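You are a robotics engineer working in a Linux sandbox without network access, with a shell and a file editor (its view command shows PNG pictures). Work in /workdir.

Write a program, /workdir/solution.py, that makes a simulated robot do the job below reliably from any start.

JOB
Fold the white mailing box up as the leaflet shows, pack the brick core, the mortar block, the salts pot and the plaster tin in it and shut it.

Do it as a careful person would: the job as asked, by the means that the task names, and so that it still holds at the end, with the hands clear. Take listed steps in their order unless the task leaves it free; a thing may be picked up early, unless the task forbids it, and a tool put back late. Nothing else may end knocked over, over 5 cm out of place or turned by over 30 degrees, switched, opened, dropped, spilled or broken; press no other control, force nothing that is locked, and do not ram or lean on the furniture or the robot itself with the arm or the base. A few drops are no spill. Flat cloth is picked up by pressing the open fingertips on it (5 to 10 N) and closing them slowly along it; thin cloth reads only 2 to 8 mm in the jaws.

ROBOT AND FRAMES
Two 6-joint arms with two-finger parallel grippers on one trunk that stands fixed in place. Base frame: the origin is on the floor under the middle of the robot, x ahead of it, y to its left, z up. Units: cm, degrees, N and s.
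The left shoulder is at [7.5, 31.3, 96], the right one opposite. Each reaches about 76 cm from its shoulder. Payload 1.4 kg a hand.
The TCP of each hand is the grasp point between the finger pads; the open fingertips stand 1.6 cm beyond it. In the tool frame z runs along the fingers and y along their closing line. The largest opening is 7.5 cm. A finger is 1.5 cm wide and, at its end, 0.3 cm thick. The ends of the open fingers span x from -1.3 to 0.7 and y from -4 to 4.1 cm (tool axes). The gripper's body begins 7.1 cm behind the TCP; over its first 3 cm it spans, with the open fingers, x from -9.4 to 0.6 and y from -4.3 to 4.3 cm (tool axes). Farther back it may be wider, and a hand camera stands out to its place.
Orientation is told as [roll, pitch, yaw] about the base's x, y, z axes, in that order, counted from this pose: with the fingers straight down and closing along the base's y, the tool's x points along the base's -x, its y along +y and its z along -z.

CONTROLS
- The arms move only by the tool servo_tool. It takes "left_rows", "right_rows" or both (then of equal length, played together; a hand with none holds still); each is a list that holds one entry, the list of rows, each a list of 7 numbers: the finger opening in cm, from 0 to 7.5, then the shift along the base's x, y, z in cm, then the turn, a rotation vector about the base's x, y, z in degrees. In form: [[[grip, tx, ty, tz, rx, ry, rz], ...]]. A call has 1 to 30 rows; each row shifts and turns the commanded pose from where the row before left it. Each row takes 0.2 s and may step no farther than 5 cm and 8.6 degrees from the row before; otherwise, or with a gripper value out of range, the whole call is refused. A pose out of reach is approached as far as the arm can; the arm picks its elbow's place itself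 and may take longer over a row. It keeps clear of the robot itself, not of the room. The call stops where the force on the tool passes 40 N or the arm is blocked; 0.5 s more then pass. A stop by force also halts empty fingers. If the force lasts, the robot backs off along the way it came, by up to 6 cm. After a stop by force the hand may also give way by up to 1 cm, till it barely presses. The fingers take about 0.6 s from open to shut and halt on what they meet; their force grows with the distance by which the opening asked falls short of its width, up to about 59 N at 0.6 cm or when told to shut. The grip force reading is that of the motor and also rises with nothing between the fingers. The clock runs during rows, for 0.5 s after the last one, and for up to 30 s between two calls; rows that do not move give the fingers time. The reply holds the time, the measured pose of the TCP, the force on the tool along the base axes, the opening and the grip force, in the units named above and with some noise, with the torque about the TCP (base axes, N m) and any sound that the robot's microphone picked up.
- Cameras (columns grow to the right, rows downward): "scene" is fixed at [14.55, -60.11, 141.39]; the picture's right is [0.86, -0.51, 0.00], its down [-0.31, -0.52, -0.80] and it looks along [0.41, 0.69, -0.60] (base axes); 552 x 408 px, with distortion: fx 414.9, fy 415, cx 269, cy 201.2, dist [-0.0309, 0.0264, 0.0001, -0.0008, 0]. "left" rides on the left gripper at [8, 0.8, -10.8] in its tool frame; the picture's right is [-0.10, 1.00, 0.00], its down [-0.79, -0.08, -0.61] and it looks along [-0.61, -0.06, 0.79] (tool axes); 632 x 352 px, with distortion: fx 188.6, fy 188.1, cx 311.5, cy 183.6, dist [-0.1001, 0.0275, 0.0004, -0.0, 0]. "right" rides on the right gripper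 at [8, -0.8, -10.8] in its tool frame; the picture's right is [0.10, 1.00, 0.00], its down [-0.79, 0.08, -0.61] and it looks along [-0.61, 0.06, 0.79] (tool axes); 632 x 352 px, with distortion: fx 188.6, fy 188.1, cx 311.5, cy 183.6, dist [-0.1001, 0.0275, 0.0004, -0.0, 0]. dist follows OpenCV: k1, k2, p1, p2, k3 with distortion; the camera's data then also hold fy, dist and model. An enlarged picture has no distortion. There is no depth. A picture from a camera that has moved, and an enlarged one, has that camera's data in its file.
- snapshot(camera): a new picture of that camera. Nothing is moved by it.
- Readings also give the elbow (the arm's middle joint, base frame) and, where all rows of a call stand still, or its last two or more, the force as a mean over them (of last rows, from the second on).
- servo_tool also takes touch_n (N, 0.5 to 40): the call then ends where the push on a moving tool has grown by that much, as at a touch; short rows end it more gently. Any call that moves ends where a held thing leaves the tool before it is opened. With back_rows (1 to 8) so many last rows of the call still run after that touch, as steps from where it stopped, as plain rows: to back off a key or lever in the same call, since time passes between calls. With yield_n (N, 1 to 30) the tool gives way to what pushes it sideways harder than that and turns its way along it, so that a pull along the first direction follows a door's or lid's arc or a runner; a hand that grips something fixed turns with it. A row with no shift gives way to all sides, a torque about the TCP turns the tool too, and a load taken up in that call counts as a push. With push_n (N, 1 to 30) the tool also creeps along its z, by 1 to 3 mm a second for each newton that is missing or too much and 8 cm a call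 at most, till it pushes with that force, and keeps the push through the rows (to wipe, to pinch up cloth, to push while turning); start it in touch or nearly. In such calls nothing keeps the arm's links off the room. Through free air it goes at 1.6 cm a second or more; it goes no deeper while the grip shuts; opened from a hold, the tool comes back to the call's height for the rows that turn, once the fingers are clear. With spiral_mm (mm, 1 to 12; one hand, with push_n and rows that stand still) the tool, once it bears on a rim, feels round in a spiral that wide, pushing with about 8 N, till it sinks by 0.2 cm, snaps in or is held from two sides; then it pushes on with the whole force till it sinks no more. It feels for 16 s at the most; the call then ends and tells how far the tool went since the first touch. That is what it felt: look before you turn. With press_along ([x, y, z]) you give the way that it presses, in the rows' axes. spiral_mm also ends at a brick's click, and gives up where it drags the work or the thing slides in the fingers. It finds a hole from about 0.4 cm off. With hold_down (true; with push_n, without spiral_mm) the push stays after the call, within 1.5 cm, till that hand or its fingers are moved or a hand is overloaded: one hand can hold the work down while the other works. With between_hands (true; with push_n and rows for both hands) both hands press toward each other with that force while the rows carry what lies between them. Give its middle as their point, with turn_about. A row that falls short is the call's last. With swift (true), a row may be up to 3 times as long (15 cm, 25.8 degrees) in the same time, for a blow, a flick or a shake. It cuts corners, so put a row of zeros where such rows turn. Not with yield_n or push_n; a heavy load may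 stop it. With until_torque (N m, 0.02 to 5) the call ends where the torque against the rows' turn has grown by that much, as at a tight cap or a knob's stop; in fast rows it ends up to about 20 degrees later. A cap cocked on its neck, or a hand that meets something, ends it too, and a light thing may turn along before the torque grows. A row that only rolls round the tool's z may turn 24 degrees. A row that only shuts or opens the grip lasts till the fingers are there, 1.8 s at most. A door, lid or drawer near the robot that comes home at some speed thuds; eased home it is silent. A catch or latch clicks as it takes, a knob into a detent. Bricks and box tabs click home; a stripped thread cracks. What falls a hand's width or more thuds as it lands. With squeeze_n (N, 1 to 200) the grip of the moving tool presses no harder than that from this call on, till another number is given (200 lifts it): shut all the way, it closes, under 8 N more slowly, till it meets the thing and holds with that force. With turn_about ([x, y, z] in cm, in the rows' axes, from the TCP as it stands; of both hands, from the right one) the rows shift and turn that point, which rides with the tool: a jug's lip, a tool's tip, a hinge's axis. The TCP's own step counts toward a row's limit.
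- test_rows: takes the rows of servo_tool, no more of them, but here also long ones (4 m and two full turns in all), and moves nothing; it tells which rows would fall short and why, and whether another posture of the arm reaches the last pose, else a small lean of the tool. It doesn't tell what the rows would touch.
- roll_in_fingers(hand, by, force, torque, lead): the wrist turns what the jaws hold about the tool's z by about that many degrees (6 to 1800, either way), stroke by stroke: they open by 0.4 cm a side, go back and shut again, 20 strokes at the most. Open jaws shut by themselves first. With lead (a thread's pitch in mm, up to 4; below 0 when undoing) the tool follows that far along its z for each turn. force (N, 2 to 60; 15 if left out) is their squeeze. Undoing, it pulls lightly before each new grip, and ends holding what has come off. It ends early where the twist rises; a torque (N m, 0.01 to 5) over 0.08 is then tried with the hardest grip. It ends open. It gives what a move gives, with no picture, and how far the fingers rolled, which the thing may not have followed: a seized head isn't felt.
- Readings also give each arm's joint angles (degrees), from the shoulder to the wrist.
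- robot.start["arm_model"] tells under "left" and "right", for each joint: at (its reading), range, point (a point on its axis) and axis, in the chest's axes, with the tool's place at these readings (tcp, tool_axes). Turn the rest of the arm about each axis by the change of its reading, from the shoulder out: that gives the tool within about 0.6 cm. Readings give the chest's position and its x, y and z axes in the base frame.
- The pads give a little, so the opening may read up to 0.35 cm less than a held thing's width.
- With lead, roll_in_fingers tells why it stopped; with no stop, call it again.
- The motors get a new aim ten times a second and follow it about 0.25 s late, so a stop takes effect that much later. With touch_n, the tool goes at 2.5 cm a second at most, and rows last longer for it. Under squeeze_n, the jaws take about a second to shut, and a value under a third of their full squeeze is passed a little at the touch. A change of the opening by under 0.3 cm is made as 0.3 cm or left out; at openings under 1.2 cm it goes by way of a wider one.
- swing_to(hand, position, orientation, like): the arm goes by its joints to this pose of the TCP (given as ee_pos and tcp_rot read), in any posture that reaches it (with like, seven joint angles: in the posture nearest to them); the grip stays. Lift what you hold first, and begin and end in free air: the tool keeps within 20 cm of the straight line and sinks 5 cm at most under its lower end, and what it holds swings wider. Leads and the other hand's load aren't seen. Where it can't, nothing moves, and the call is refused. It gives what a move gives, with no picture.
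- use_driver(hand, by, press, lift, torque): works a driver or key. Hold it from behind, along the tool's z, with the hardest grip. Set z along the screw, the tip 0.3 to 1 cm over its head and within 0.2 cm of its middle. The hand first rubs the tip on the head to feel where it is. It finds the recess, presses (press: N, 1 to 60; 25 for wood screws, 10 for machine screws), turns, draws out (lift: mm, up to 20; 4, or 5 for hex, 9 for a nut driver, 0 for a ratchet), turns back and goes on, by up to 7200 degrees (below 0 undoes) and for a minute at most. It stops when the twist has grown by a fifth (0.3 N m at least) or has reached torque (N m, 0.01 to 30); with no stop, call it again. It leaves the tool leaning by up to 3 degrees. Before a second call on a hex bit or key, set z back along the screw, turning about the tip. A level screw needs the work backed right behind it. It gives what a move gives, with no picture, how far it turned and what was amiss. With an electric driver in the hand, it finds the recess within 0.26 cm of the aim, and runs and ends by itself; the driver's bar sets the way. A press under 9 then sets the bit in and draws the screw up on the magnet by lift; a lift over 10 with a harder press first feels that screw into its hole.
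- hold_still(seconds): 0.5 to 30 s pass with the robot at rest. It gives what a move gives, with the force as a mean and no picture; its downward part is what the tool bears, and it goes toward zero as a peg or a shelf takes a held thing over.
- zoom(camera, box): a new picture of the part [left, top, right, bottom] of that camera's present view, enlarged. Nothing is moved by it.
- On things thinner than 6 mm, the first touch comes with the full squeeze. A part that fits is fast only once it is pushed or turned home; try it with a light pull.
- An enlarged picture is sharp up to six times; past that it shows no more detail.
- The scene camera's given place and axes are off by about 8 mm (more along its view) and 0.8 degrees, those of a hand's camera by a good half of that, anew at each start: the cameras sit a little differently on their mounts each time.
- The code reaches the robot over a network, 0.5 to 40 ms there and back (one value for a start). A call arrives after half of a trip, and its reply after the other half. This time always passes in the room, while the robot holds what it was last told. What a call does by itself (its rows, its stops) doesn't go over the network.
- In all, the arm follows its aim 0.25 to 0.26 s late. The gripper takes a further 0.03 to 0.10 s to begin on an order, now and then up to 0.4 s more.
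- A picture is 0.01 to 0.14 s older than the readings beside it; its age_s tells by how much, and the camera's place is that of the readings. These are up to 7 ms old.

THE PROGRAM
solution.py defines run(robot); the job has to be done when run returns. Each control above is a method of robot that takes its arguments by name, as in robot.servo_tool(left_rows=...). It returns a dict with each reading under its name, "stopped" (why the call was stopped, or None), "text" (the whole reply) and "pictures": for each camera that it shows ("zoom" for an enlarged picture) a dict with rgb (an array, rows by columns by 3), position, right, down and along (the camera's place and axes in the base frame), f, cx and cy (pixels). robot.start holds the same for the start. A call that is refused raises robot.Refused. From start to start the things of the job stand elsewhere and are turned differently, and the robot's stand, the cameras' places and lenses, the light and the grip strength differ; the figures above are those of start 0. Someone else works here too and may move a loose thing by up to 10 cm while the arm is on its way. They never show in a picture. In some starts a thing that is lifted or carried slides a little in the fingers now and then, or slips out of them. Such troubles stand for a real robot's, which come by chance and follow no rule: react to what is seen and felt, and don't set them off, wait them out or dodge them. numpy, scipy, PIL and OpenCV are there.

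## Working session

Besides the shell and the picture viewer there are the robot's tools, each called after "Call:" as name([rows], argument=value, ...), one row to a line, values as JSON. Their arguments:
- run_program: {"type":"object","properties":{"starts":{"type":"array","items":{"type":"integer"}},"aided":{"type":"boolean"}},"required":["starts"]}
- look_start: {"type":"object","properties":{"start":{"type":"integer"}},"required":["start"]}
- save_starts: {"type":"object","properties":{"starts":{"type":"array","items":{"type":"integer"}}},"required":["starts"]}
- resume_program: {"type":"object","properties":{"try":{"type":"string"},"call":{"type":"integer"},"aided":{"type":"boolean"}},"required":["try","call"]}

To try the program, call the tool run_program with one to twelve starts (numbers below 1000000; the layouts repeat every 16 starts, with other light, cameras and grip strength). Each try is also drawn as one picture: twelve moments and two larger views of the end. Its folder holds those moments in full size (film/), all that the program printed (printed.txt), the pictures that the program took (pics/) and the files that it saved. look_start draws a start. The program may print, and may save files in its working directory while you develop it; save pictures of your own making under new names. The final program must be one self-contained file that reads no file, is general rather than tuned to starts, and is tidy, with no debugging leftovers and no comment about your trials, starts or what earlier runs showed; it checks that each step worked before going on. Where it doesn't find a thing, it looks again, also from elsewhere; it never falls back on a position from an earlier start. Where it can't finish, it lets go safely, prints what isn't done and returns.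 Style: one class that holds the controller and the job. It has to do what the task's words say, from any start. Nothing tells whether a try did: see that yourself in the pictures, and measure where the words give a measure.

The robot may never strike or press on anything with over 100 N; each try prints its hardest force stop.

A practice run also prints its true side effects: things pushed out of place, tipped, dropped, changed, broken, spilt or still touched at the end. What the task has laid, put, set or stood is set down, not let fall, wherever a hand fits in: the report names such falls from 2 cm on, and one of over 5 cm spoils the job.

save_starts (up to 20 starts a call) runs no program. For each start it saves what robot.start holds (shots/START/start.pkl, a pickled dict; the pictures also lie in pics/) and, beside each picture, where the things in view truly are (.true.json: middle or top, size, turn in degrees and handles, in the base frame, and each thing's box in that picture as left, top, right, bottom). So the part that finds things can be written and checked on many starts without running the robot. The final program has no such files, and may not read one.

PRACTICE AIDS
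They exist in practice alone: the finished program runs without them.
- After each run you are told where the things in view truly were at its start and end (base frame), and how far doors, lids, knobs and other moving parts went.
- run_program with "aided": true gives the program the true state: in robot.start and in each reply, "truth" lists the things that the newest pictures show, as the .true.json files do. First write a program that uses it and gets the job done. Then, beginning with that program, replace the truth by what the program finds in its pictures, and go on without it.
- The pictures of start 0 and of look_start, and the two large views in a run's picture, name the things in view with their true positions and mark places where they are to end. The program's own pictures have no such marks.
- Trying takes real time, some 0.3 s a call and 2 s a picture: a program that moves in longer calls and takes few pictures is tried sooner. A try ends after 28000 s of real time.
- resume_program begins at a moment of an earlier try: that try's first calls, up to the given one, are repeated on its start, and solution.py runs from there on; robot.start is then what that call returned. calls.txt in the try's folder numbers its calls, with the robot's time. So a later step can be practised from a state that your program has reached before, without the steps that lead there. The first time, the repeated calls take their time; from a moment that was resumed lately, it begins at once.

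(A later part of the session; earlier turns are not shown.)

```bash
cd /workdir && wc -l src/*.py && cat src/a_head.py
```

```text
  320 src/a_head.py
  323 src/b_ctrl.py
  134 src/c_see.py
  549 src/d_job.py
  130 src/z_dev.py
 1456 total
"""Folds the white mailing box, packs the four samples in it and shuts it.

One model holds the flat-pack box (a tree of hinged panels) and the errors of
both arms and all cameras. It is fitted to the card's outline in the pictures
after every step. Each step is a family of hand paths, from which a search
picks the one that keeps farthest from all limits and obstacles.

Units are cm, degrees and N. On the flat card, u runs across the side walls
and v towards the lid.
"""
from collections import namedtuple

import cv2
import numpy as np
from scipy.ndimage import map_coordinates
from scipy.spatial.transform import Rotation

HANDS = ("left", "right")
OTHER = {"left": "right", "right": "left"}
X, Y, UP = np.eye(3)
NONE = np.zeros(3)
TABLE = 74.0


# ---------------------------------------------------------------- geometry

def vec(*parts):
    return np.stack(np.broadcast_arrays(*parts), -1).astype(float)


def times(amount, direction):
    return np.asarray(amount, float)[..., None] * direction


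def dot(a, b):
    return np.einsum("...i,...i->...", a, b)


def length(v):
    return np.sqrt(dot(v, v))


def unit(v):
    return v / (length(v)[..., None] + 1e-12)


def sin(angle):
    return np.sin(np.radians(angle))


def cos(angle):
    return np.cos(np.radians(angle))


def atan(y, x):
    return np.degrees(np.arctan2(y, x))


def turn(axis, angle=1.0):
    """Rotation matrices for the rotation vectors axis * angle."""
    w = np.radians(times(angle, np.asarray(axis, float)))
    return Rotation.from_rotvec(w.reshape(-1, 3)).as_matrix().reshape(w.shape + (3,))


def rotvec(R):
    w = Rotation.from_matrix(R.reshape(-1, 3, 3)).as_rotvec()
    return np.degrees(w).reshape(R.shape[:-1])


def apply(R, v):
    return np.einsum("...ij,...j->...i", R, v)


def inverse(R):
    return np.swapaxes(R, -1, -2)


def axes(x, y, z):
    return np.stack(np.broadcast_arrays(x, y, z), -1)


# ---------------------------------------------------------------- the arms

DOWN = np.diag([-1.0, 1.0, -1.0])
MOUNT = {"left": np.array([6.0, 30.0, 96.0]), "right": np.array([6.0, -30.0, 96.0])}
SHOULDER, UPPER, FORE, CRANK, WRIST, HAND, OFFSET = 2.0, 26.4, 25.23, 13.77, 7.37, 16.65, 4.4
LOWEST = np.array([-148.0, -88.0, 18.0, -88.0, -88.0, -118.0])
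HIGHEST = np.array([148.0, 118.0, 175.0, 88.0, 88.0, 118.0])
SERVO_GIVE = np.degrees(0.01 / np.array([80, 80, 80, 10, 10, 10]))  # degrees per N cm
LINK_GIVE = np.array([0, 0.0007, 0.0014, 0.004, 0.0055, 0])
FRICTION = np.array([0.3, 0.78, 0.55, 0.45, 0.5, 0.4])  # how far a joint trails its aim
TIP = 1.6
OPEN = 7.5


def arm_links(hand, q):
    """Origins and axes of upper arm, forearm, wrist and tool, and the joints' points and axes."""
    swing, lift, elbow, pitch, yaw, roll = np.moveaxis(q, -1, 0)
    out = vec(cos(swing), sin(swing), 0)
    side = np.cross(UP, out)
    upper, fore, wrist, across = (
        times(sin(a), out) + times(cos(a), UP)
        for a in (lift, lift + elbow - CRANK, lift + elbow + pitch, lift + elbow + pitch - 90))
    at_shoulder = MOUNT[hand] + SHOULDER * out
    at_elbow = at_shoulder + UPPER * upper
    at_wrist = at_elbow + FORE * fore
    at_hand = at_wrist + WRIST * wrist
    z = times(cos(yaw), wrist) + times(sin(yaw), side)
    x = times(-cos(roll), across) + times(sin(roll), np.cross(across, z))
    origins = np.stack([at_shoulder, at_elbow, at_wrist, at_hand + HAND * z + OFFSET * x], -2)
    frames = [axes(a, side, np.cross(a, side)) for a in (upper, fore, wrist)]
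    frames = np.stack(frames + [axes(x, np.cross(z, x), z)], -3)
    points = np.stack([MOUNT[hand] + 0 * out, at_shoulder, at_elbow, at_wrist, at_hand, at_hand], -2)
    return origins, frames, points, np.stack([UP + 0 * out, side, side, side, across, z], -2)


def tool_pose(hand, q):
    origins, frames = arm_links(hand, q)[:2]
    return origins[..., 3, :], frames[..., 3, :, :]


def arm_joints(hand, p, R):
    """Joint angles for a tool pose. Beyond reach, the elbow angle runs past straight."""
    x, z = R[..., 0], R[..., 2]
    at_hand = p - HAND * z - OFFSET * x - MOUNT[hand]
    swing = atan(at_hand[..., 1], at_hand[..., 0])
    out = vec(cos(swing), sin(swing), 0)
    lean = atan(dot(z, out), -z[..., 2])
    yaw = np.degrees(np.arcsin(np.clip(dot(z, np.cross(UP, out)), -1, 1)))
    across = times(cos(lean), out) + times(sin(lean), UP)
    roll = atan(dot(x, np.cross(across, z)), -dot(x, across))
    ahead = dot(at_hand, out) - SHOULDER - WRIST * sin(lean)
    above = at_hand[..., 2] + WRIST * cos(lean)
    span = np.hypot(ahead, above)
    bend = np.degrees(np.arccos(np.clip((span ** 2 - UPPER ** 2 - FORE ** 2) / (2 * UPPER * FORE), -1, 1)))
    lift = atan(ahead, above) - atan(FORE * sin(bend), UPPER + FORE * cos(bend))
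    elbow = bend + CRANK - 3 * np.maximum(span - UPPER - FORE, 0)
    return vec(swing, lift, elbow, 180 - lean - lift - elbow, yaw, roll)


def joint_load(hand, q, force):
    """Joint torques with which the fingertips push with this force."""
    origins, frames, points, hinges = arm_links(hand, q)
    tip = origins[..., 3, :] + TIP * frames[..., 3, :, 2]
    return dot(np.cross(hinges, tip[..., None, :] - points), force[..., None, :])


def own_weight(hand, q):
    """Torques that the arm's weight puts on its joints 2 to 5, in about N m."""
    origins, _, points, hinges = arm_links(hand, q)
    ends = np.concatenate([points[..., 1:5, :], origins[..., 3:, :]], -2)
    centres = (ends[..., :-1, :] + ends[..., 1:, :]) / 2
    masses = np.triu(np.tile([0.14, 0.1, 0.08, 0.07], (4, 1)))
    levers = masses @ centres - masses.sum(1)[:, None] * points[..., 1:5, :]
    return dot(np.cross(levers, -UP), hinges[..., 1:5, :])


def arm_balls():
    """Balls that fill the arm: link, x, y, z, radius and the way that they move as the jaws open."""
    rods = [(0, (6, 0, 0), (26, 0, 0), 4.6, 4), (1, (1, 0, 6), (26, 0, -1), 3.7, 7),
            (2, (1.7, 0, -2.3), (7.2, 0, 6.6), 3.5, 3), (2, (0, -1.8, 0.4), (0, 1.8, 0.4), 3.4, 2),
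            (3, (-4.4, 0, -17), (-4.4, 0, -11), 3.0, 3), (3, (4, 0, -11.5), (9.3, 0, -11.9), 1.9, 3)]
    rods += [(3, (x, -4.8, -8.2), (x, 4.8, -8.2), 1.5, 5) for x in (-8.2, -4.4, -0.6)]
    balls = [(link, *at, r, 0) for link, a, b, r, n in rods for at in np.linspace(a, b, n)]
    slices = [(-5.8, -8.4, 1.2, 4), (-4, -5.4, 0.9, 4), (-2.6, -4.0, 0.62, 4), (-1.4, -3.0, 0.42, 4),
              (-0.3, -2.1, 0.28, 3), (0.6, -1.35, 0.2, 3), (1.45, -0.5, 0.15, 2)]
    balls += [(3, x, jaw * r, z, r, jaw) for z, heel, r, n in slices
              for x in np.linspace(0.65 - r, heel, n) for jaw in (1, -1)]
    return np.array(balls)


BALLS = arm_balls()
LINK, RADIUS = BALLS[:, 0].astype(int), BALLS[:, 4]
FROM_TIP = np.where(LINK == 3, np.minimum(TIP - BALLS[:, 3], 14), 14)
CAMERA_BALLS = (LINK == 3) & (BALLS[:, 1] > 3)
BULK = (RADIUS > 0.8) | (FROM_TIP < 0.5)

# A pose of one hand, the force that it is to push with, its speed in cm a
# row, the state of the box with the panels that the fingers may touch, and a
# direction in which it doesn't matter where the fingertips come to lie.
Way = namedtuple("Way", "p R gap force step box touch loose", defaults=(0.0, NONE, 3.0, None, (), NONE))
MOST_LAG = 9.3  # a hand that trails its command by more counts as blocked


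# ---------------------------------------------------------------- the box

HALF = 0.14  # of the card's thickness
Panel = namedtuple("Panel", "parent hinge outward outline")


def box_panels():
    def whole(half):
        return half + [(-u, v) for u, v in half[::-1]]

    panels = {
        "tilt+": Panel(None, (10.15, 0), (-1, 0), []),
        "tilt-": Panel("tilt+", (-10.15, 0), (1, 0), []),
        "base": Panel("tilt-", (0, 0), (0, 1), whole([(10.15, -7.67), (10.15, 7.67)])),
        "front": Panel("base", (0, -7.67), (0, -1), whole([(10.25, -13.15), (10.25, -7.67)])),
        "top": Panel("front", (0, -13.15), (0, -1), whole([(9.83, -13.78), (9.85, -13.15)])),
        "inner": Panel("top", (0, -13.78), (0, -1), whole(
            [(3.85, -19.1), (4.1, -19.4), (7.1, -19.4), (7.35, -19.1), (9.55, -19.1), (9.83, -13.78)])),
        "back": Panel("base", (0, 7.67), (0, 1), whole([(10.15, 7.67), (10.15, 13.17)])),
        "lid": Panel("back", (0, 13.17), (0, 1), whole([(9.77, 13.17), (9.77, 27.46)])),
        "flap": Panel("lid", (0, 27.46), (0, 1), whole([(9.2, 27.46), (8.05, 32.25)])),
    }
    for tag, s in (("+", 1), ("-", -1)):
        wall = [(10.15, -7.4), (15.62, -7.4), (15.62, 7.3), (10.15, 7.3)]
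        ear = [(10.5, 7.3), (15.41, 7.3), (15.41, 11.3), (14.42, 13.3), (10.5, 13.3)]
        wing = [(9.77, 13.8), (10.6, 14), (11.5, 14.55), (12.5, 15.65), (13.5, 17.15),
                (14.35, 18.95), (14.35, 25.05), (9.77, 26.85)]
        panels["side" + tag] = Panel("base", (10.15 * s, 0), (s, 0), [(u * s, v) for u, v in wall])
        panels["wing" + tag] = Panel("lid", (9.77 * s, 22), (s, 0), [(u * s, v) for u, v in wing])
        for end, t in (("front", -1), ("back", 1)):
            panels[end + " ear" + tag] = Panel("side" + tag, (12.95 * s, 7.3 * t), (0, t),
                                               [(u * s, v * t) for u, v in ear])
    return panels


PANELS = box_panels()
NAMES = list(PANELS)
CARD = [k for k, name in enumerate(NAMES) if PANELS[name].outline]
# The state of the box: x, y, z, two small tilts, its heading and then each crease's angle.
CREASE = {name: 6 + k for k, name in enumerate(NAMES)}


def box_frames(box):
    """Axes and origin of each panel: they map a point of the flat card into the room."""
    placed = {None: (turn(UP, box[5]) @ turn([box[3], box[4], 0]), box[:3])}
    for name, panel in PANELS.items():
        R, origin = placed[panel.parent]
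        hinge = np.array([*panel.hinge, 0])
        fold = turn(np.cross([*panel.outward, 0], UP), box[CREASE[name]])
        placed[name] = R @ fold, origin + R @ (hinge - fold @ hinge)
    return np.array([placed[n][0] for n in NAMES]), np.array([placed[n][1] for n in NAMES])


def card_tables():
    """Points along all panel edges, a map of the flat card, and which crease moves which panel."""
    points, outward, owner = [], [], []
    chart = np.full((600, 400), -1, np.int16)
    for k in CARD:
        corners = np.array(PANELS[NAMES[k]].outline)
        cv2.fillPoly(chart, [np.int32(np.round((corners + (20, 24)) * 10))], k)
        for a, b in zip(corners, np.roll(corners, -1, 0)):
            normal = unit(np.cross([*(b - a), 0], UP))
            normal *= np.sign(normal[:2] @ (a + b - 2 * corners.mean(0)))
            count = int(length(b - a) / 0.45)
            for i in range(count):
                points.append([*(a + (b - a) * (i + 0.5) / count), 0])
                outward.append(normal)
                owner.append(k)
    moves = np.eye(len(NAMES), dtype=bool)
    for k, name in enumerate(NAMES):
        if PANELS[name].parent:
            moves[k] |= moves[NAMES.index(PANELS[name].parent)]
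    return np.array(points), np.array(outward), np.array(owner), chart, moves


EDGE_POINTS, EDGE_OUTWARD, EDGE_OWNER, CHART, MOVES = card_tables()
BOUNDS = {k: (np.array([*np.min(PANELS[NAMES[k]].outline, 0), -HALF]),
              np.array([*np.max(PANELS[NAMES[k]].outline, 0), HALF])) for k in CARD}

# The samples' widths and heights, and places for them on the box's floor.
SIZES = {"brick core": (4.4, 2.9), "mortar block": (4.0, 2.8), "salts pot": (4.4, 3.0), "plaster tin": (5.2, 2.6)}
SPOTS = np.array([(-5.8, 3.0), (-2.2, -1.8), (2.2, 3.0), (5.8, -1.8)])

# The estimated state. Of an arm: joint offsets, its mount, the sag of its links, its camera's mount.
ARM = {"left": slice(0, 22), "right": slice(22, 44)}
SCENE, BOX = slice(44, 50), slice(50, 56 + len(NAMES))
ARM_MEAN = [0] * 10 + [-0.6, 0] + [0.06, 0.2, 0.6, 0.9] + [0] * 6
ARM_SPREAD = [2.5] * 6 + [0.5] * 6 + [0.15, 0.25, 0.6, 0.6] + [0.35] * 3 + [0.5] * 3


# ---------------------------------------------------------------- cameras

def project(picture, position, R, points):
    """Pixels of points for a camera at this pose. Points far off its axis get a pixel outside."""
    local = (points - position) @ R
    ahead = local[..., 2] > 0.42 * length(local)
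    depth = np.where(ahead, local[..., 2], 1e3)
    x, y = local[..., 0] / depth, local[..., 1] / depth
    k1, k2, p1, p2, k3 = picture.get("dist", np.zeros(5))
    r2 = x * x + y * y
    scale = 1 + r2 * (k1 + r2 * (k2 + r2 * k3))
    column = picture["cx"] + picture["f"] * (x * scale + 2 * p1 * x * y + p2 * (r2 + 2 * x * x))
    row = picture["cy"] + picture.get("fy", picture["f"]) * (y * scale + p1 * (r2 + 2 * y * y) + 2 * p2 * x * y)
    return np.where(ahead[..., None], vec(column, row), -1e4)


def sample(image, pixels):
    return map_coordinates(image, [pixels[..., 1], pixels[..., 0]], order=1, cval=np.nan)


def stated_pose(picture):
    R = axes(picture["right"], picture["down"], picture["along"])
    return np.asarray(picture["position"], float), Rotation.from_matrix(R).as_matrix()


def cast(frames, eye, rays):
    """The panel that each ray meets first (-1 for none) and how far away."""
    met, nearest = np.full(rays.shape[:-1], -1), np.full(rays.shape[:-1], np.inf)
    for k in CARD:
        start, along = (eye - frames[1][k]) @ frames[0][k], rays @ frames[0][k]
        far = -start[2] / (along[..., 2] + 1e-12)
        at = np.clip(np.round((start[:2] + times(far, along[..., :2]) + (20, 24)) * 10), 0, (399, 599)).astype(int)
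        hit = (CHART[at[..., 1], at[..., 0]] == k) & (far > 0) & (far < nearest)
        met[hit], nearest[hit] = k, far[hit]
    return met, nearest


def unease(slack):
    """Below 1 while there is room to spare, and rising steeply when there is none."""
    short = np.minimum(slack, 0)
    return np.exp(-np.maximum(slack, 0)) - short + short ** 2 / 2


class Setback(Exception):
    """A step went wrong in a way that a new look and a new try may mend."""
```

```bash
cd /workdir && cat src/b_ctrl.py
```

```text
class BoxPacker:
    """Moves the arms, keeps track of the box and does the job."""

    def __init__(self, robot):
        self.robot = robot
        self.reading = robot.start
        self.random = np.random.default_rng(0)
        self.state = np.zeros(BOX.stop)
        self.state[:44] = ARM_MEAN * 2
        self.state[BOX][:3] = 45, 0, TABLE + HALF
        self.spread = np.diag(np.square(ARM_SPREAD * 2 + [0.8] * 6 + [0.01] * (6 + len(NAMES))))
        self.aim, self.lead, self.now, self.camera_mount = {}, {}, {}, {}
        self.holding = {hand: False for hand in HANDS}
        self.carried = {hand: 0.0 for hand in HANDS}
        self.things, self.facing = {}, {}
        self.leaflet = 200.0
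        for hand in HANDS:
            p, R = self.read_pose(hand)
            eye, view = stated_pose(robot.start["pictures"][hand])
            self.camera_mount[hand] = R.T @ (eye - p), R.T @ view
            self.take_up(hand, p, R)

    # ------------------------------------------------------------ arm model

    def read_pose(self, hand):
        R = Rotation.from_euler("xyz", self.reading[hand + "_tcp_rot"], degrees=True).as_matrix()
        return np.array(self.reading[hand + "_ee_pos"], float), R @ DOWN

    def read_joints(self, hand):
        return arm_joints(hand, *self.read_pose(hand))

    def joint_error(self, hand, q, errors):
        sag = np.zeros(np.broadcast_shapes(q.shape, errors[..., :6].shape))
        sag[..., 1:5] = errors[..., 12:16] * own_weight(hand, q)
        return errors[..., :6] + sag

    def true_links(self, hand, q, errors=None):
        """Where the links really are when the joints read q."""
        errors = self.state[ARM[hand]] if errors is None else errors
        origins, frames = arm_links(hand, q + self.joint_error(hand, q, errors))[:2]
        tilt = turn(errors[..., None, 9:12])
        return apply(tilt, origins - MOUNT[hand]) + MOUNT[hand] + errors[..., None, 6:9], tilt @ frames

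    def true_pose(self, hand, q=None, errors=None):
        origins, frames = self.true_links(hand, self.read_joints(hand) if q is None else q, errors)
        return origins[..., 3, :], frames[..., 3, :, :]

    def joints_for(self, hand, p, R, force=NONE):
        """The readings at which the tool truly has this pose, and the aim that adds the force."""
        errors = self.state[ARM[hand]]
        untilt = turn(-errors[9:12])
        q = arm_joints(hand, apply(untilt, p - errors[6:9] - MOUNT[hand]) + MOUNT[hand], untilt @ R)
        load = joint_load(hand, q, force)
        q = q - self.joint_error(hand, q - errors[:6], errors) + LINK_GIVE * load
        return q, q + SERVO_GIVE * load

    @staticmethod
    def balls(links, gap, which=slice(None)):
        origins, frames = links[:2]
        local = BALLS[which, 1:4] + times(times(gap, BALLS[which, 5] / 2), Y)
        return origins[..., LINK[which], :] + apply(frames[..., LINK[which], :, :], local)

    # ------------------------------------------------------------ moving

    def take_up(self, hand, p, R):
        """Start counting from this commanded pose."""
        self.aim[hand] = p, R
        self.lead[hand] = np.zeros(6)
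        gap = min(self.reading[hand + "_finger_gap"], OPEN)
        self.now[hand] = Way(*self.true_pose(hand, arm_joints(hand, p, R)), gap)
        self.holding[hand] = False

    def send(self, aims, **options):
        """Play (joint aim, opening) rows for one or both hands."""
        count = max(len(rows) for rows in aims.values())
        played = {hand: [] for hand in aims}
        for i in range(count):
            steps = {}
            for hand, rows in aims.items():
                q, gap = rows[min(i, len(rows) - 1)]
                (p0, R0), (p1, R1) = self.aim[hand], tool_pose(hand, q)
                self.aim[hand] = p1, R1
                steps[hand] = float(np.clip(gap, 0, OPEN)), p1 - p0, rotvec(R1 @ R0.T)
            parts = int(max(max(length(d) / 4.95, length(w) / 8.55) for _, d, w in steps.values())) + 1
            for hand, (gap, d, w) in steps.items():
                played[hand] += [[gap, *(d / parts).tolist(), *(w / parts).tolist()]] * parts
        for first in range(0, len(played[hand]), 30):
            self.reading = self.robot.servo_tool(
                **{hand + "_rows": [rows[first:first + 30]] for hand, rows in played.items()}, **options)
            stopped = self.reading["stopped"]
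            if stopped:
                meant = {hand: [(arm_joints(hand, *self.aim[hand]), self.now[hand].gap)] for hand in HANDS}
                self.aim = {hand: self.read_pose(hand) for hand in HANDS}
                if "left the tool" in stopped and not any(self.carried.values()):
                    return self.send(meant, **options)
            if stopped or "out of reach" in self.reading["text"]:
                self.recover(list(aims))
                raise Setback("the arm stopped: " + (stopped or "out of reach"))

    def recover(self, hands):
        """After a stop the commanded pose is unknown: rise clear and set it anew."""
        for hand in hands:
            gap = self.now[hand].gap if self.carried[hand] else min(self.reading[hand + "_finger_gap"], OPEN)
            back = unit(UP - self.read_pose(hand)[1][:, 2]) * 2
            self.reading = self.robot.servo_tool(**{hand + "_rows": [[[gap, *back.tolist(), 0, 0, 0]] * 4]})
            p, R = self.read_pose(hand)
            try:
                angles = Rotation.from_matrix(R @ DOWN).as_euler("xyz", degrees=True)
                self.reading = self.robot.swing_to(hand=hand, position=p.tolist(), orientation=angles.tolist(),
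                                                   like=list(self.reading[hand + "_joint angles"]))
            except self.robot.Refused:
                pass
            self.take_up(hand, p, R)
            self.now[hand] = self.now[hand]._replace(gap=gap)

    def with_lead(self, hand, q, aim, gaps):
        """Rows whose aims run ahead of the joints by what friction holds them back."""
        rows = []
        for change, target, gap in zip(np.diff(q, axis=0), aim[1:], gaps[1:]):
            self.lead[hand] = np.clip(self.lead[hand] + 3 * change, -FRICTION, FRICTION)
            rows.append((target + self.lead[hand], gap))
        return rows

    def follow(self, paths, **options):
        """Take each hand through its ways on straight lines."""
        aims = {}
        for hand, ways in paths.items():
            dense = [self.now[hand]]
            for b in ways:
                a = dense[-1]
                w = rotvec(b.R @ a.R.T)
                count = int(max(length(b.p - a.p) / b.step, length(w) / min(2.5 * b.step + 1.5, 7),
                                length(b.force - a.force) / 3, abs(b.gap - a.gap) / (1.2 * b.step))) + 1
                dense += [Way(a.p + t * (b.p - a.p), turn(w, t) @ a.R, a.gap + t * (b.gap - a.gap),
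                              a.force + t * (b.force - a.force)) for t in np.arange(1, count + 1) / count]
            p, R, gaps, force = (np.array([way[i] for way in dense]) for i in range(4))
            aims[hand] = self.with_lead(hand, *self.joints_for(hand, p, R, force), gaps)
            self.now[hand] = ways[-1]
        self.send(aims, **options)

    def miss(self, hand):
        """How far the fingertips are from where they were sent."""
        way, q = self.now[hand], self.read_joints(hand)
        p, R = self.true_pose(hand, q - LINK_GIVE * joint_load(hand, q, way.force))
        return p + TIP * R[:, 2] - way.p - TIP * way.R[:, 2]

    def felt(self, hand):
        """The force with which the fingertips push, from how far the joints trail their aims."""
        q = self.read_joints(hand)
        trail = (arm_joints(hand, *self.aim[hand]) - self.lead[hand] - q) / FRICTION
        per_newton = joint_load(hand, q, np.eye(3)) * SERVO_GIVE / FRICTION
        return np.linalg.lstsq(per_newton.T, trail, rcond=None)[0]

    def bearable(self, hand, way):
        """The way with as much of its force as the hand can give from where it is."""
        shares = np.linspace(1, 0.3, 15)
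        aims = self.joints_for(hand, way.p, way.R, times(shares, way.force))[1]
        lag = length(tool_pose(hand, aims)[0] - self.read_pose(hand)[0])
        return way._replace(force=way.force * shares[np.argmin(np.maximum(lag, MOST_LAG))])

    def settle(self, hand, tolerance=0.12):
        """In free air, nudge the joints that friction has left short."""
        way = self.now[hand]
        q = self.joints_for(hand, way.p, way.R)[0]
        for _ in range(4):
            if length(self.miss(hand)) < tolerance:
                return
            reading = self.read_joints(hand)
            error, strain = q - reading, arm_joints(hand, *self.aim[hand]) - reading
            push = np.sign(error) * np.clip(strain * np.sign(error), 0.8 * FRICTION, 1.8 * FRICTION)
            self.lead[hand] = np.where(np.abs(error) > 0.06, push, 0.5 * strain)
            self.send({hand: [(q + self.lead[hand], way.gap)] * 2})

    def travel(self, hand, way):
        """Go to a pose in free air, by the joints and round whatever is in the way."""
        start = self.joints_for(hand, self.now[hand].p, self.now[hand].R)[0]
        goal = self.joints_for(hand, way.p, way.R)[0]
        gaps = self.now[hand].gap, way.gap
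        t = np.linspace(0, 1, 16)

        def route(bends, t):
            bulges = np.stack([np.sin(np.pi * t) ** 0.8 * (1 - t), np.sin(np.pi * t) ** 0.8 * t], -1)
            return start + times(t, goal - start) + 2 * np.nan_to_num(bulges) @ bends

        def cost(a):
            bends = np.stack(list(a.values()), -1).reshape(-1, 2, 6)
            q = route(bends, t)
            strain, balls = self.strain(hand, q, q, np.interp(t, (0, 1), gaps), [way._replace(box=None, touch=())])
            each = strain + self.crowding(balls, self.present_balls(OTHER[hand]))
            ends = np.interp(t, (0, 0.2, 0.8, 1), (each[0, 0], 0, 0, each[0, -1]))
            return np.maximum(each - ends, 0).max(1) + 0.002 * length(bends).sum(1)

        ranges = {(i, j): (-r, r) for i in range(2) for j, r in enumerate((25, 35, 35, 40, 40, 30))}
        best = {name: np.zeros(1) for name in ranges}
        if cost(best)[0] > 0.45:
            worst, best = self.search(cost, ranges, count=150, rounds=5, first=best)
            if worst > 1.6:
                raise Setback("no free way for the %s hand" % hand)
        bends = np.reshape(list(best.values()), (2, 6))
        fine = np.linspace(0, 1, 60)
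        p, R = tool_pose(hand, route(bends, fine))
        rows = np.maximum(length(np.diff(p, axis=0)) / 4.2, length(rotvec(R[1:] @ inverse(R[:-1]))) / 7.5)
        done = np.append(0, np.cumsum(rows + 1e-6))
        count = int(done[-1]) + 1
        marks = np.append(np.arange(count) / count, 1 - np.array([0.45, 0.15, 0]) / count) * done[-1]
        t = np.interp(marks, done, fine)
        q = route(bends, t)
        self.now[hand] = way
        self.send({hand: self.with_lead(hand, q, q, np.interp(t, (0, 1), gaps))})

    # ------------------------------------------------------------ planning

    @property
    def box(self):
        return self.state[BOX]

    def folded(self, **angles):
        """The state of the box with some creases at other angles."""
        box = self.box.copy()
        for name, angle in angles.items():
            box[CREASE[name]] = angle
        return box

    def present_balls(self, hand):
        way = self.now[hand]
        q, aim = self.joints_for(hand, way.p, way.R, way.force)
        return np.stack([self.balls(links, way.gap, BULK)
                         for links in (self.true_links(hand, q), arm_links(hand, aim))])[:, None, None]

    @staticmethod
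    def crowding(a, b):
        """How close the arms come, truly and as the controller sees them."""
        a, b = a.astype(np.float32), b.astype(np.float32)
        square = dot(a, a)[..., :, None] + dot(b, b)[..., None, :] - 2 * a @ inverse(b)
        radius = RADIUS[BULK].astype(np.float32)
        gap = (np.sqrt(np.abs(square)) - radius - radius[:, None]).min((0, -2, -1))
        return unease((gap - 1.2) / 1.2)

    def strain(self, hand, q, aim, gap, ways):
        """For each candidate and way, how near the arm comes to its limits and to the things."""
        balls = self.balls(self.true_links(hand, q), gap)
        commanded = arm_links(hand, aim)
        aimed = self.balls(commanded, gap, BULK)
        radius = RADIUS + np.where(FROM_TIP < 1, self.carried[hand], 0)
        margin, scale = 0.15 + 0.05 * FROM_TIP, 0.25 + 0.05 * FROM_TIP
        x, z = balls[..., 0], balls[..., 2]
        total = unease(np.minimum(np.minimum(aim, q) - LOWEST, HIGHEST - np.maximum(aim, q)).min(-1) / 4 - 0.3)
        total += unease((MOST_LAG - length(commanded[0][..., 3, :] - tool_pose(hand, q)[0])) / 1.5)
        body = vec(np.maximum(aimed[..., 0] - 16.1, 0), np.maximum(aimed[..., 2] - 88, 0))
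        pole = vec(np.maximum(aimed[..., 0] - 9, 0), np.maximum(np.abs(aimed[..., 1]) - 9, 0))
        total += unease((np.minimum(length(body), length(pole)) - RADIUS[BULK]).min(-1) / 1.2 - 1)
        total += unease(((z - TABLE - RADIUS - margin) / scale)[..., FROM_TIP > 1.5].min(-1))
        before_leaflet = np.maximum(self.leaflet + 0.2 * (z - TABLE) - x, z - TABLE - 32)
        total += unease(((before_leaflet - radius - margin) / scale).min(-1) - 0.5)
        for name, place in self.things.items():
            beside = np.maximum(length((balls - place)[..., :2]) - 2.6, 0)
            room = (np.hypot(beside, np.maximum(z - place[2] - 1.5, 0)) - radius - margin) / scale
            total += unease(room.min(-1)) * [name not in way.touch for way in ways]
        near = LINK > 0
        for i, way in enumerate(ways):
            column = slice(None) if len(ways) == 1 else slice(i, i + 1)
            R, origin = box_frames(self.box if way.box is None else way.box)
            points, slack = balls[:, column][..., near, :], 9.0
            for k in CARD:
                low, high = BOUNDS[k]
                if R[k][2, 2] > 0.995 and origin[k][2] < TABLE + 1:
                    continue
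                local = (points - origin[k]) @ R[k]
                room = (length(local - np.clip(local, low, high)) - (radius + margin)[near]) / scale[near]
                if NAMES[k] in way.touch:
                    room = room[..., FROM_TIP[near] > 5]
                slack = np.minimum(slack, room.min(-1))
            total[:, column] += unease(slack)
        return total, np.stack([balls[..., BULK, :], aimed])

    def judge(self, hand, ways, count):
        p, R, gap, force = (np.stack([np.broadcast_to(way[i], (count,) + shape) for way in ways], 1)
                            for i, shape in enumerate([(3,), (3, 3), (), (3,)]))
        strain, balls = self.strain(hand, *self.joints_for(hand, p, R, force), gap, ways)
        return strain.max(1), balls

    def search(self, cost, ranges, count=250, rounds=5, first=None):
        """The cheapest setting of some parameters, by sampling ever closer round the best ones."""
        low, high = np.array(list(ranges.values()), float).T
        tried = self.random.uniform(low, high, (count, len(low)))
        if first is not None:
            tried *= self.random.uniform(0, 1, (count, 1))
            tried[0] = np.ravel(list(first.values()))
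        costs = cost(dict(zip(ranges, tried.T)))
        for i in range(rounds - 1):
            keep = np.argsort(costs)[:max(4, 24 >> i)]
            parents = tried[self.random.choice(keep, count)]
            fresh = np.clip(parents + self.random.normal(size=parents.shape) * (high - low) * 0.16 * 0.65 ** i,
                            low, high)
            tried = np.vstack([tried[keep], fresh])
            costs = np.append(costs[keep], cost(dict(zip(ranges, fresh.T))))
        return costs.min(), dict(zip(ranges, tried[costs.argmin()]))

    def choose(self, roles, count=250):
        """Settings for {hand: (build, ranges)}. build(settings) gives the ways and a dislike for them."""
        def own(settings, hand):
            return {name: value for (owner, name), value in settings.items() if owner == hand}

        def cost(settings):
            size = len(next(iter(settings.values())))
            total, balls = 0, {}
            for hand, (build, _) in roles.items():
                ways, dislike = build(own(settings, hand))
                if len(ways) > 12:
                    ways = [ways[int(round(i))] for i in np.linspace(0, len(ways) - 3, 11)] + ways[-1:]
                strain, balls[hand] = self.judge(hand, ways, size)
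                total = total + strain + dislike
            first, second = sorted((balls[h] if h in balls else self.present_balls(h) for h in HANDS),
                                   key=lambda b: b.shape[2])
            if len(roles) == 2 or self.holding[OTHER[next(iter(roles))]]:
                total = total + self.crowding(first[:, :, -1:], second).max(1)
            return total

        ranges = {(hand, name): span for hand, (_, spans) in roles.items() for name, span in spans.items()}
        worst, best = self.search(cost, ranges, count)
        return worst, {hand: own(best, hand) for hand in roles}
```

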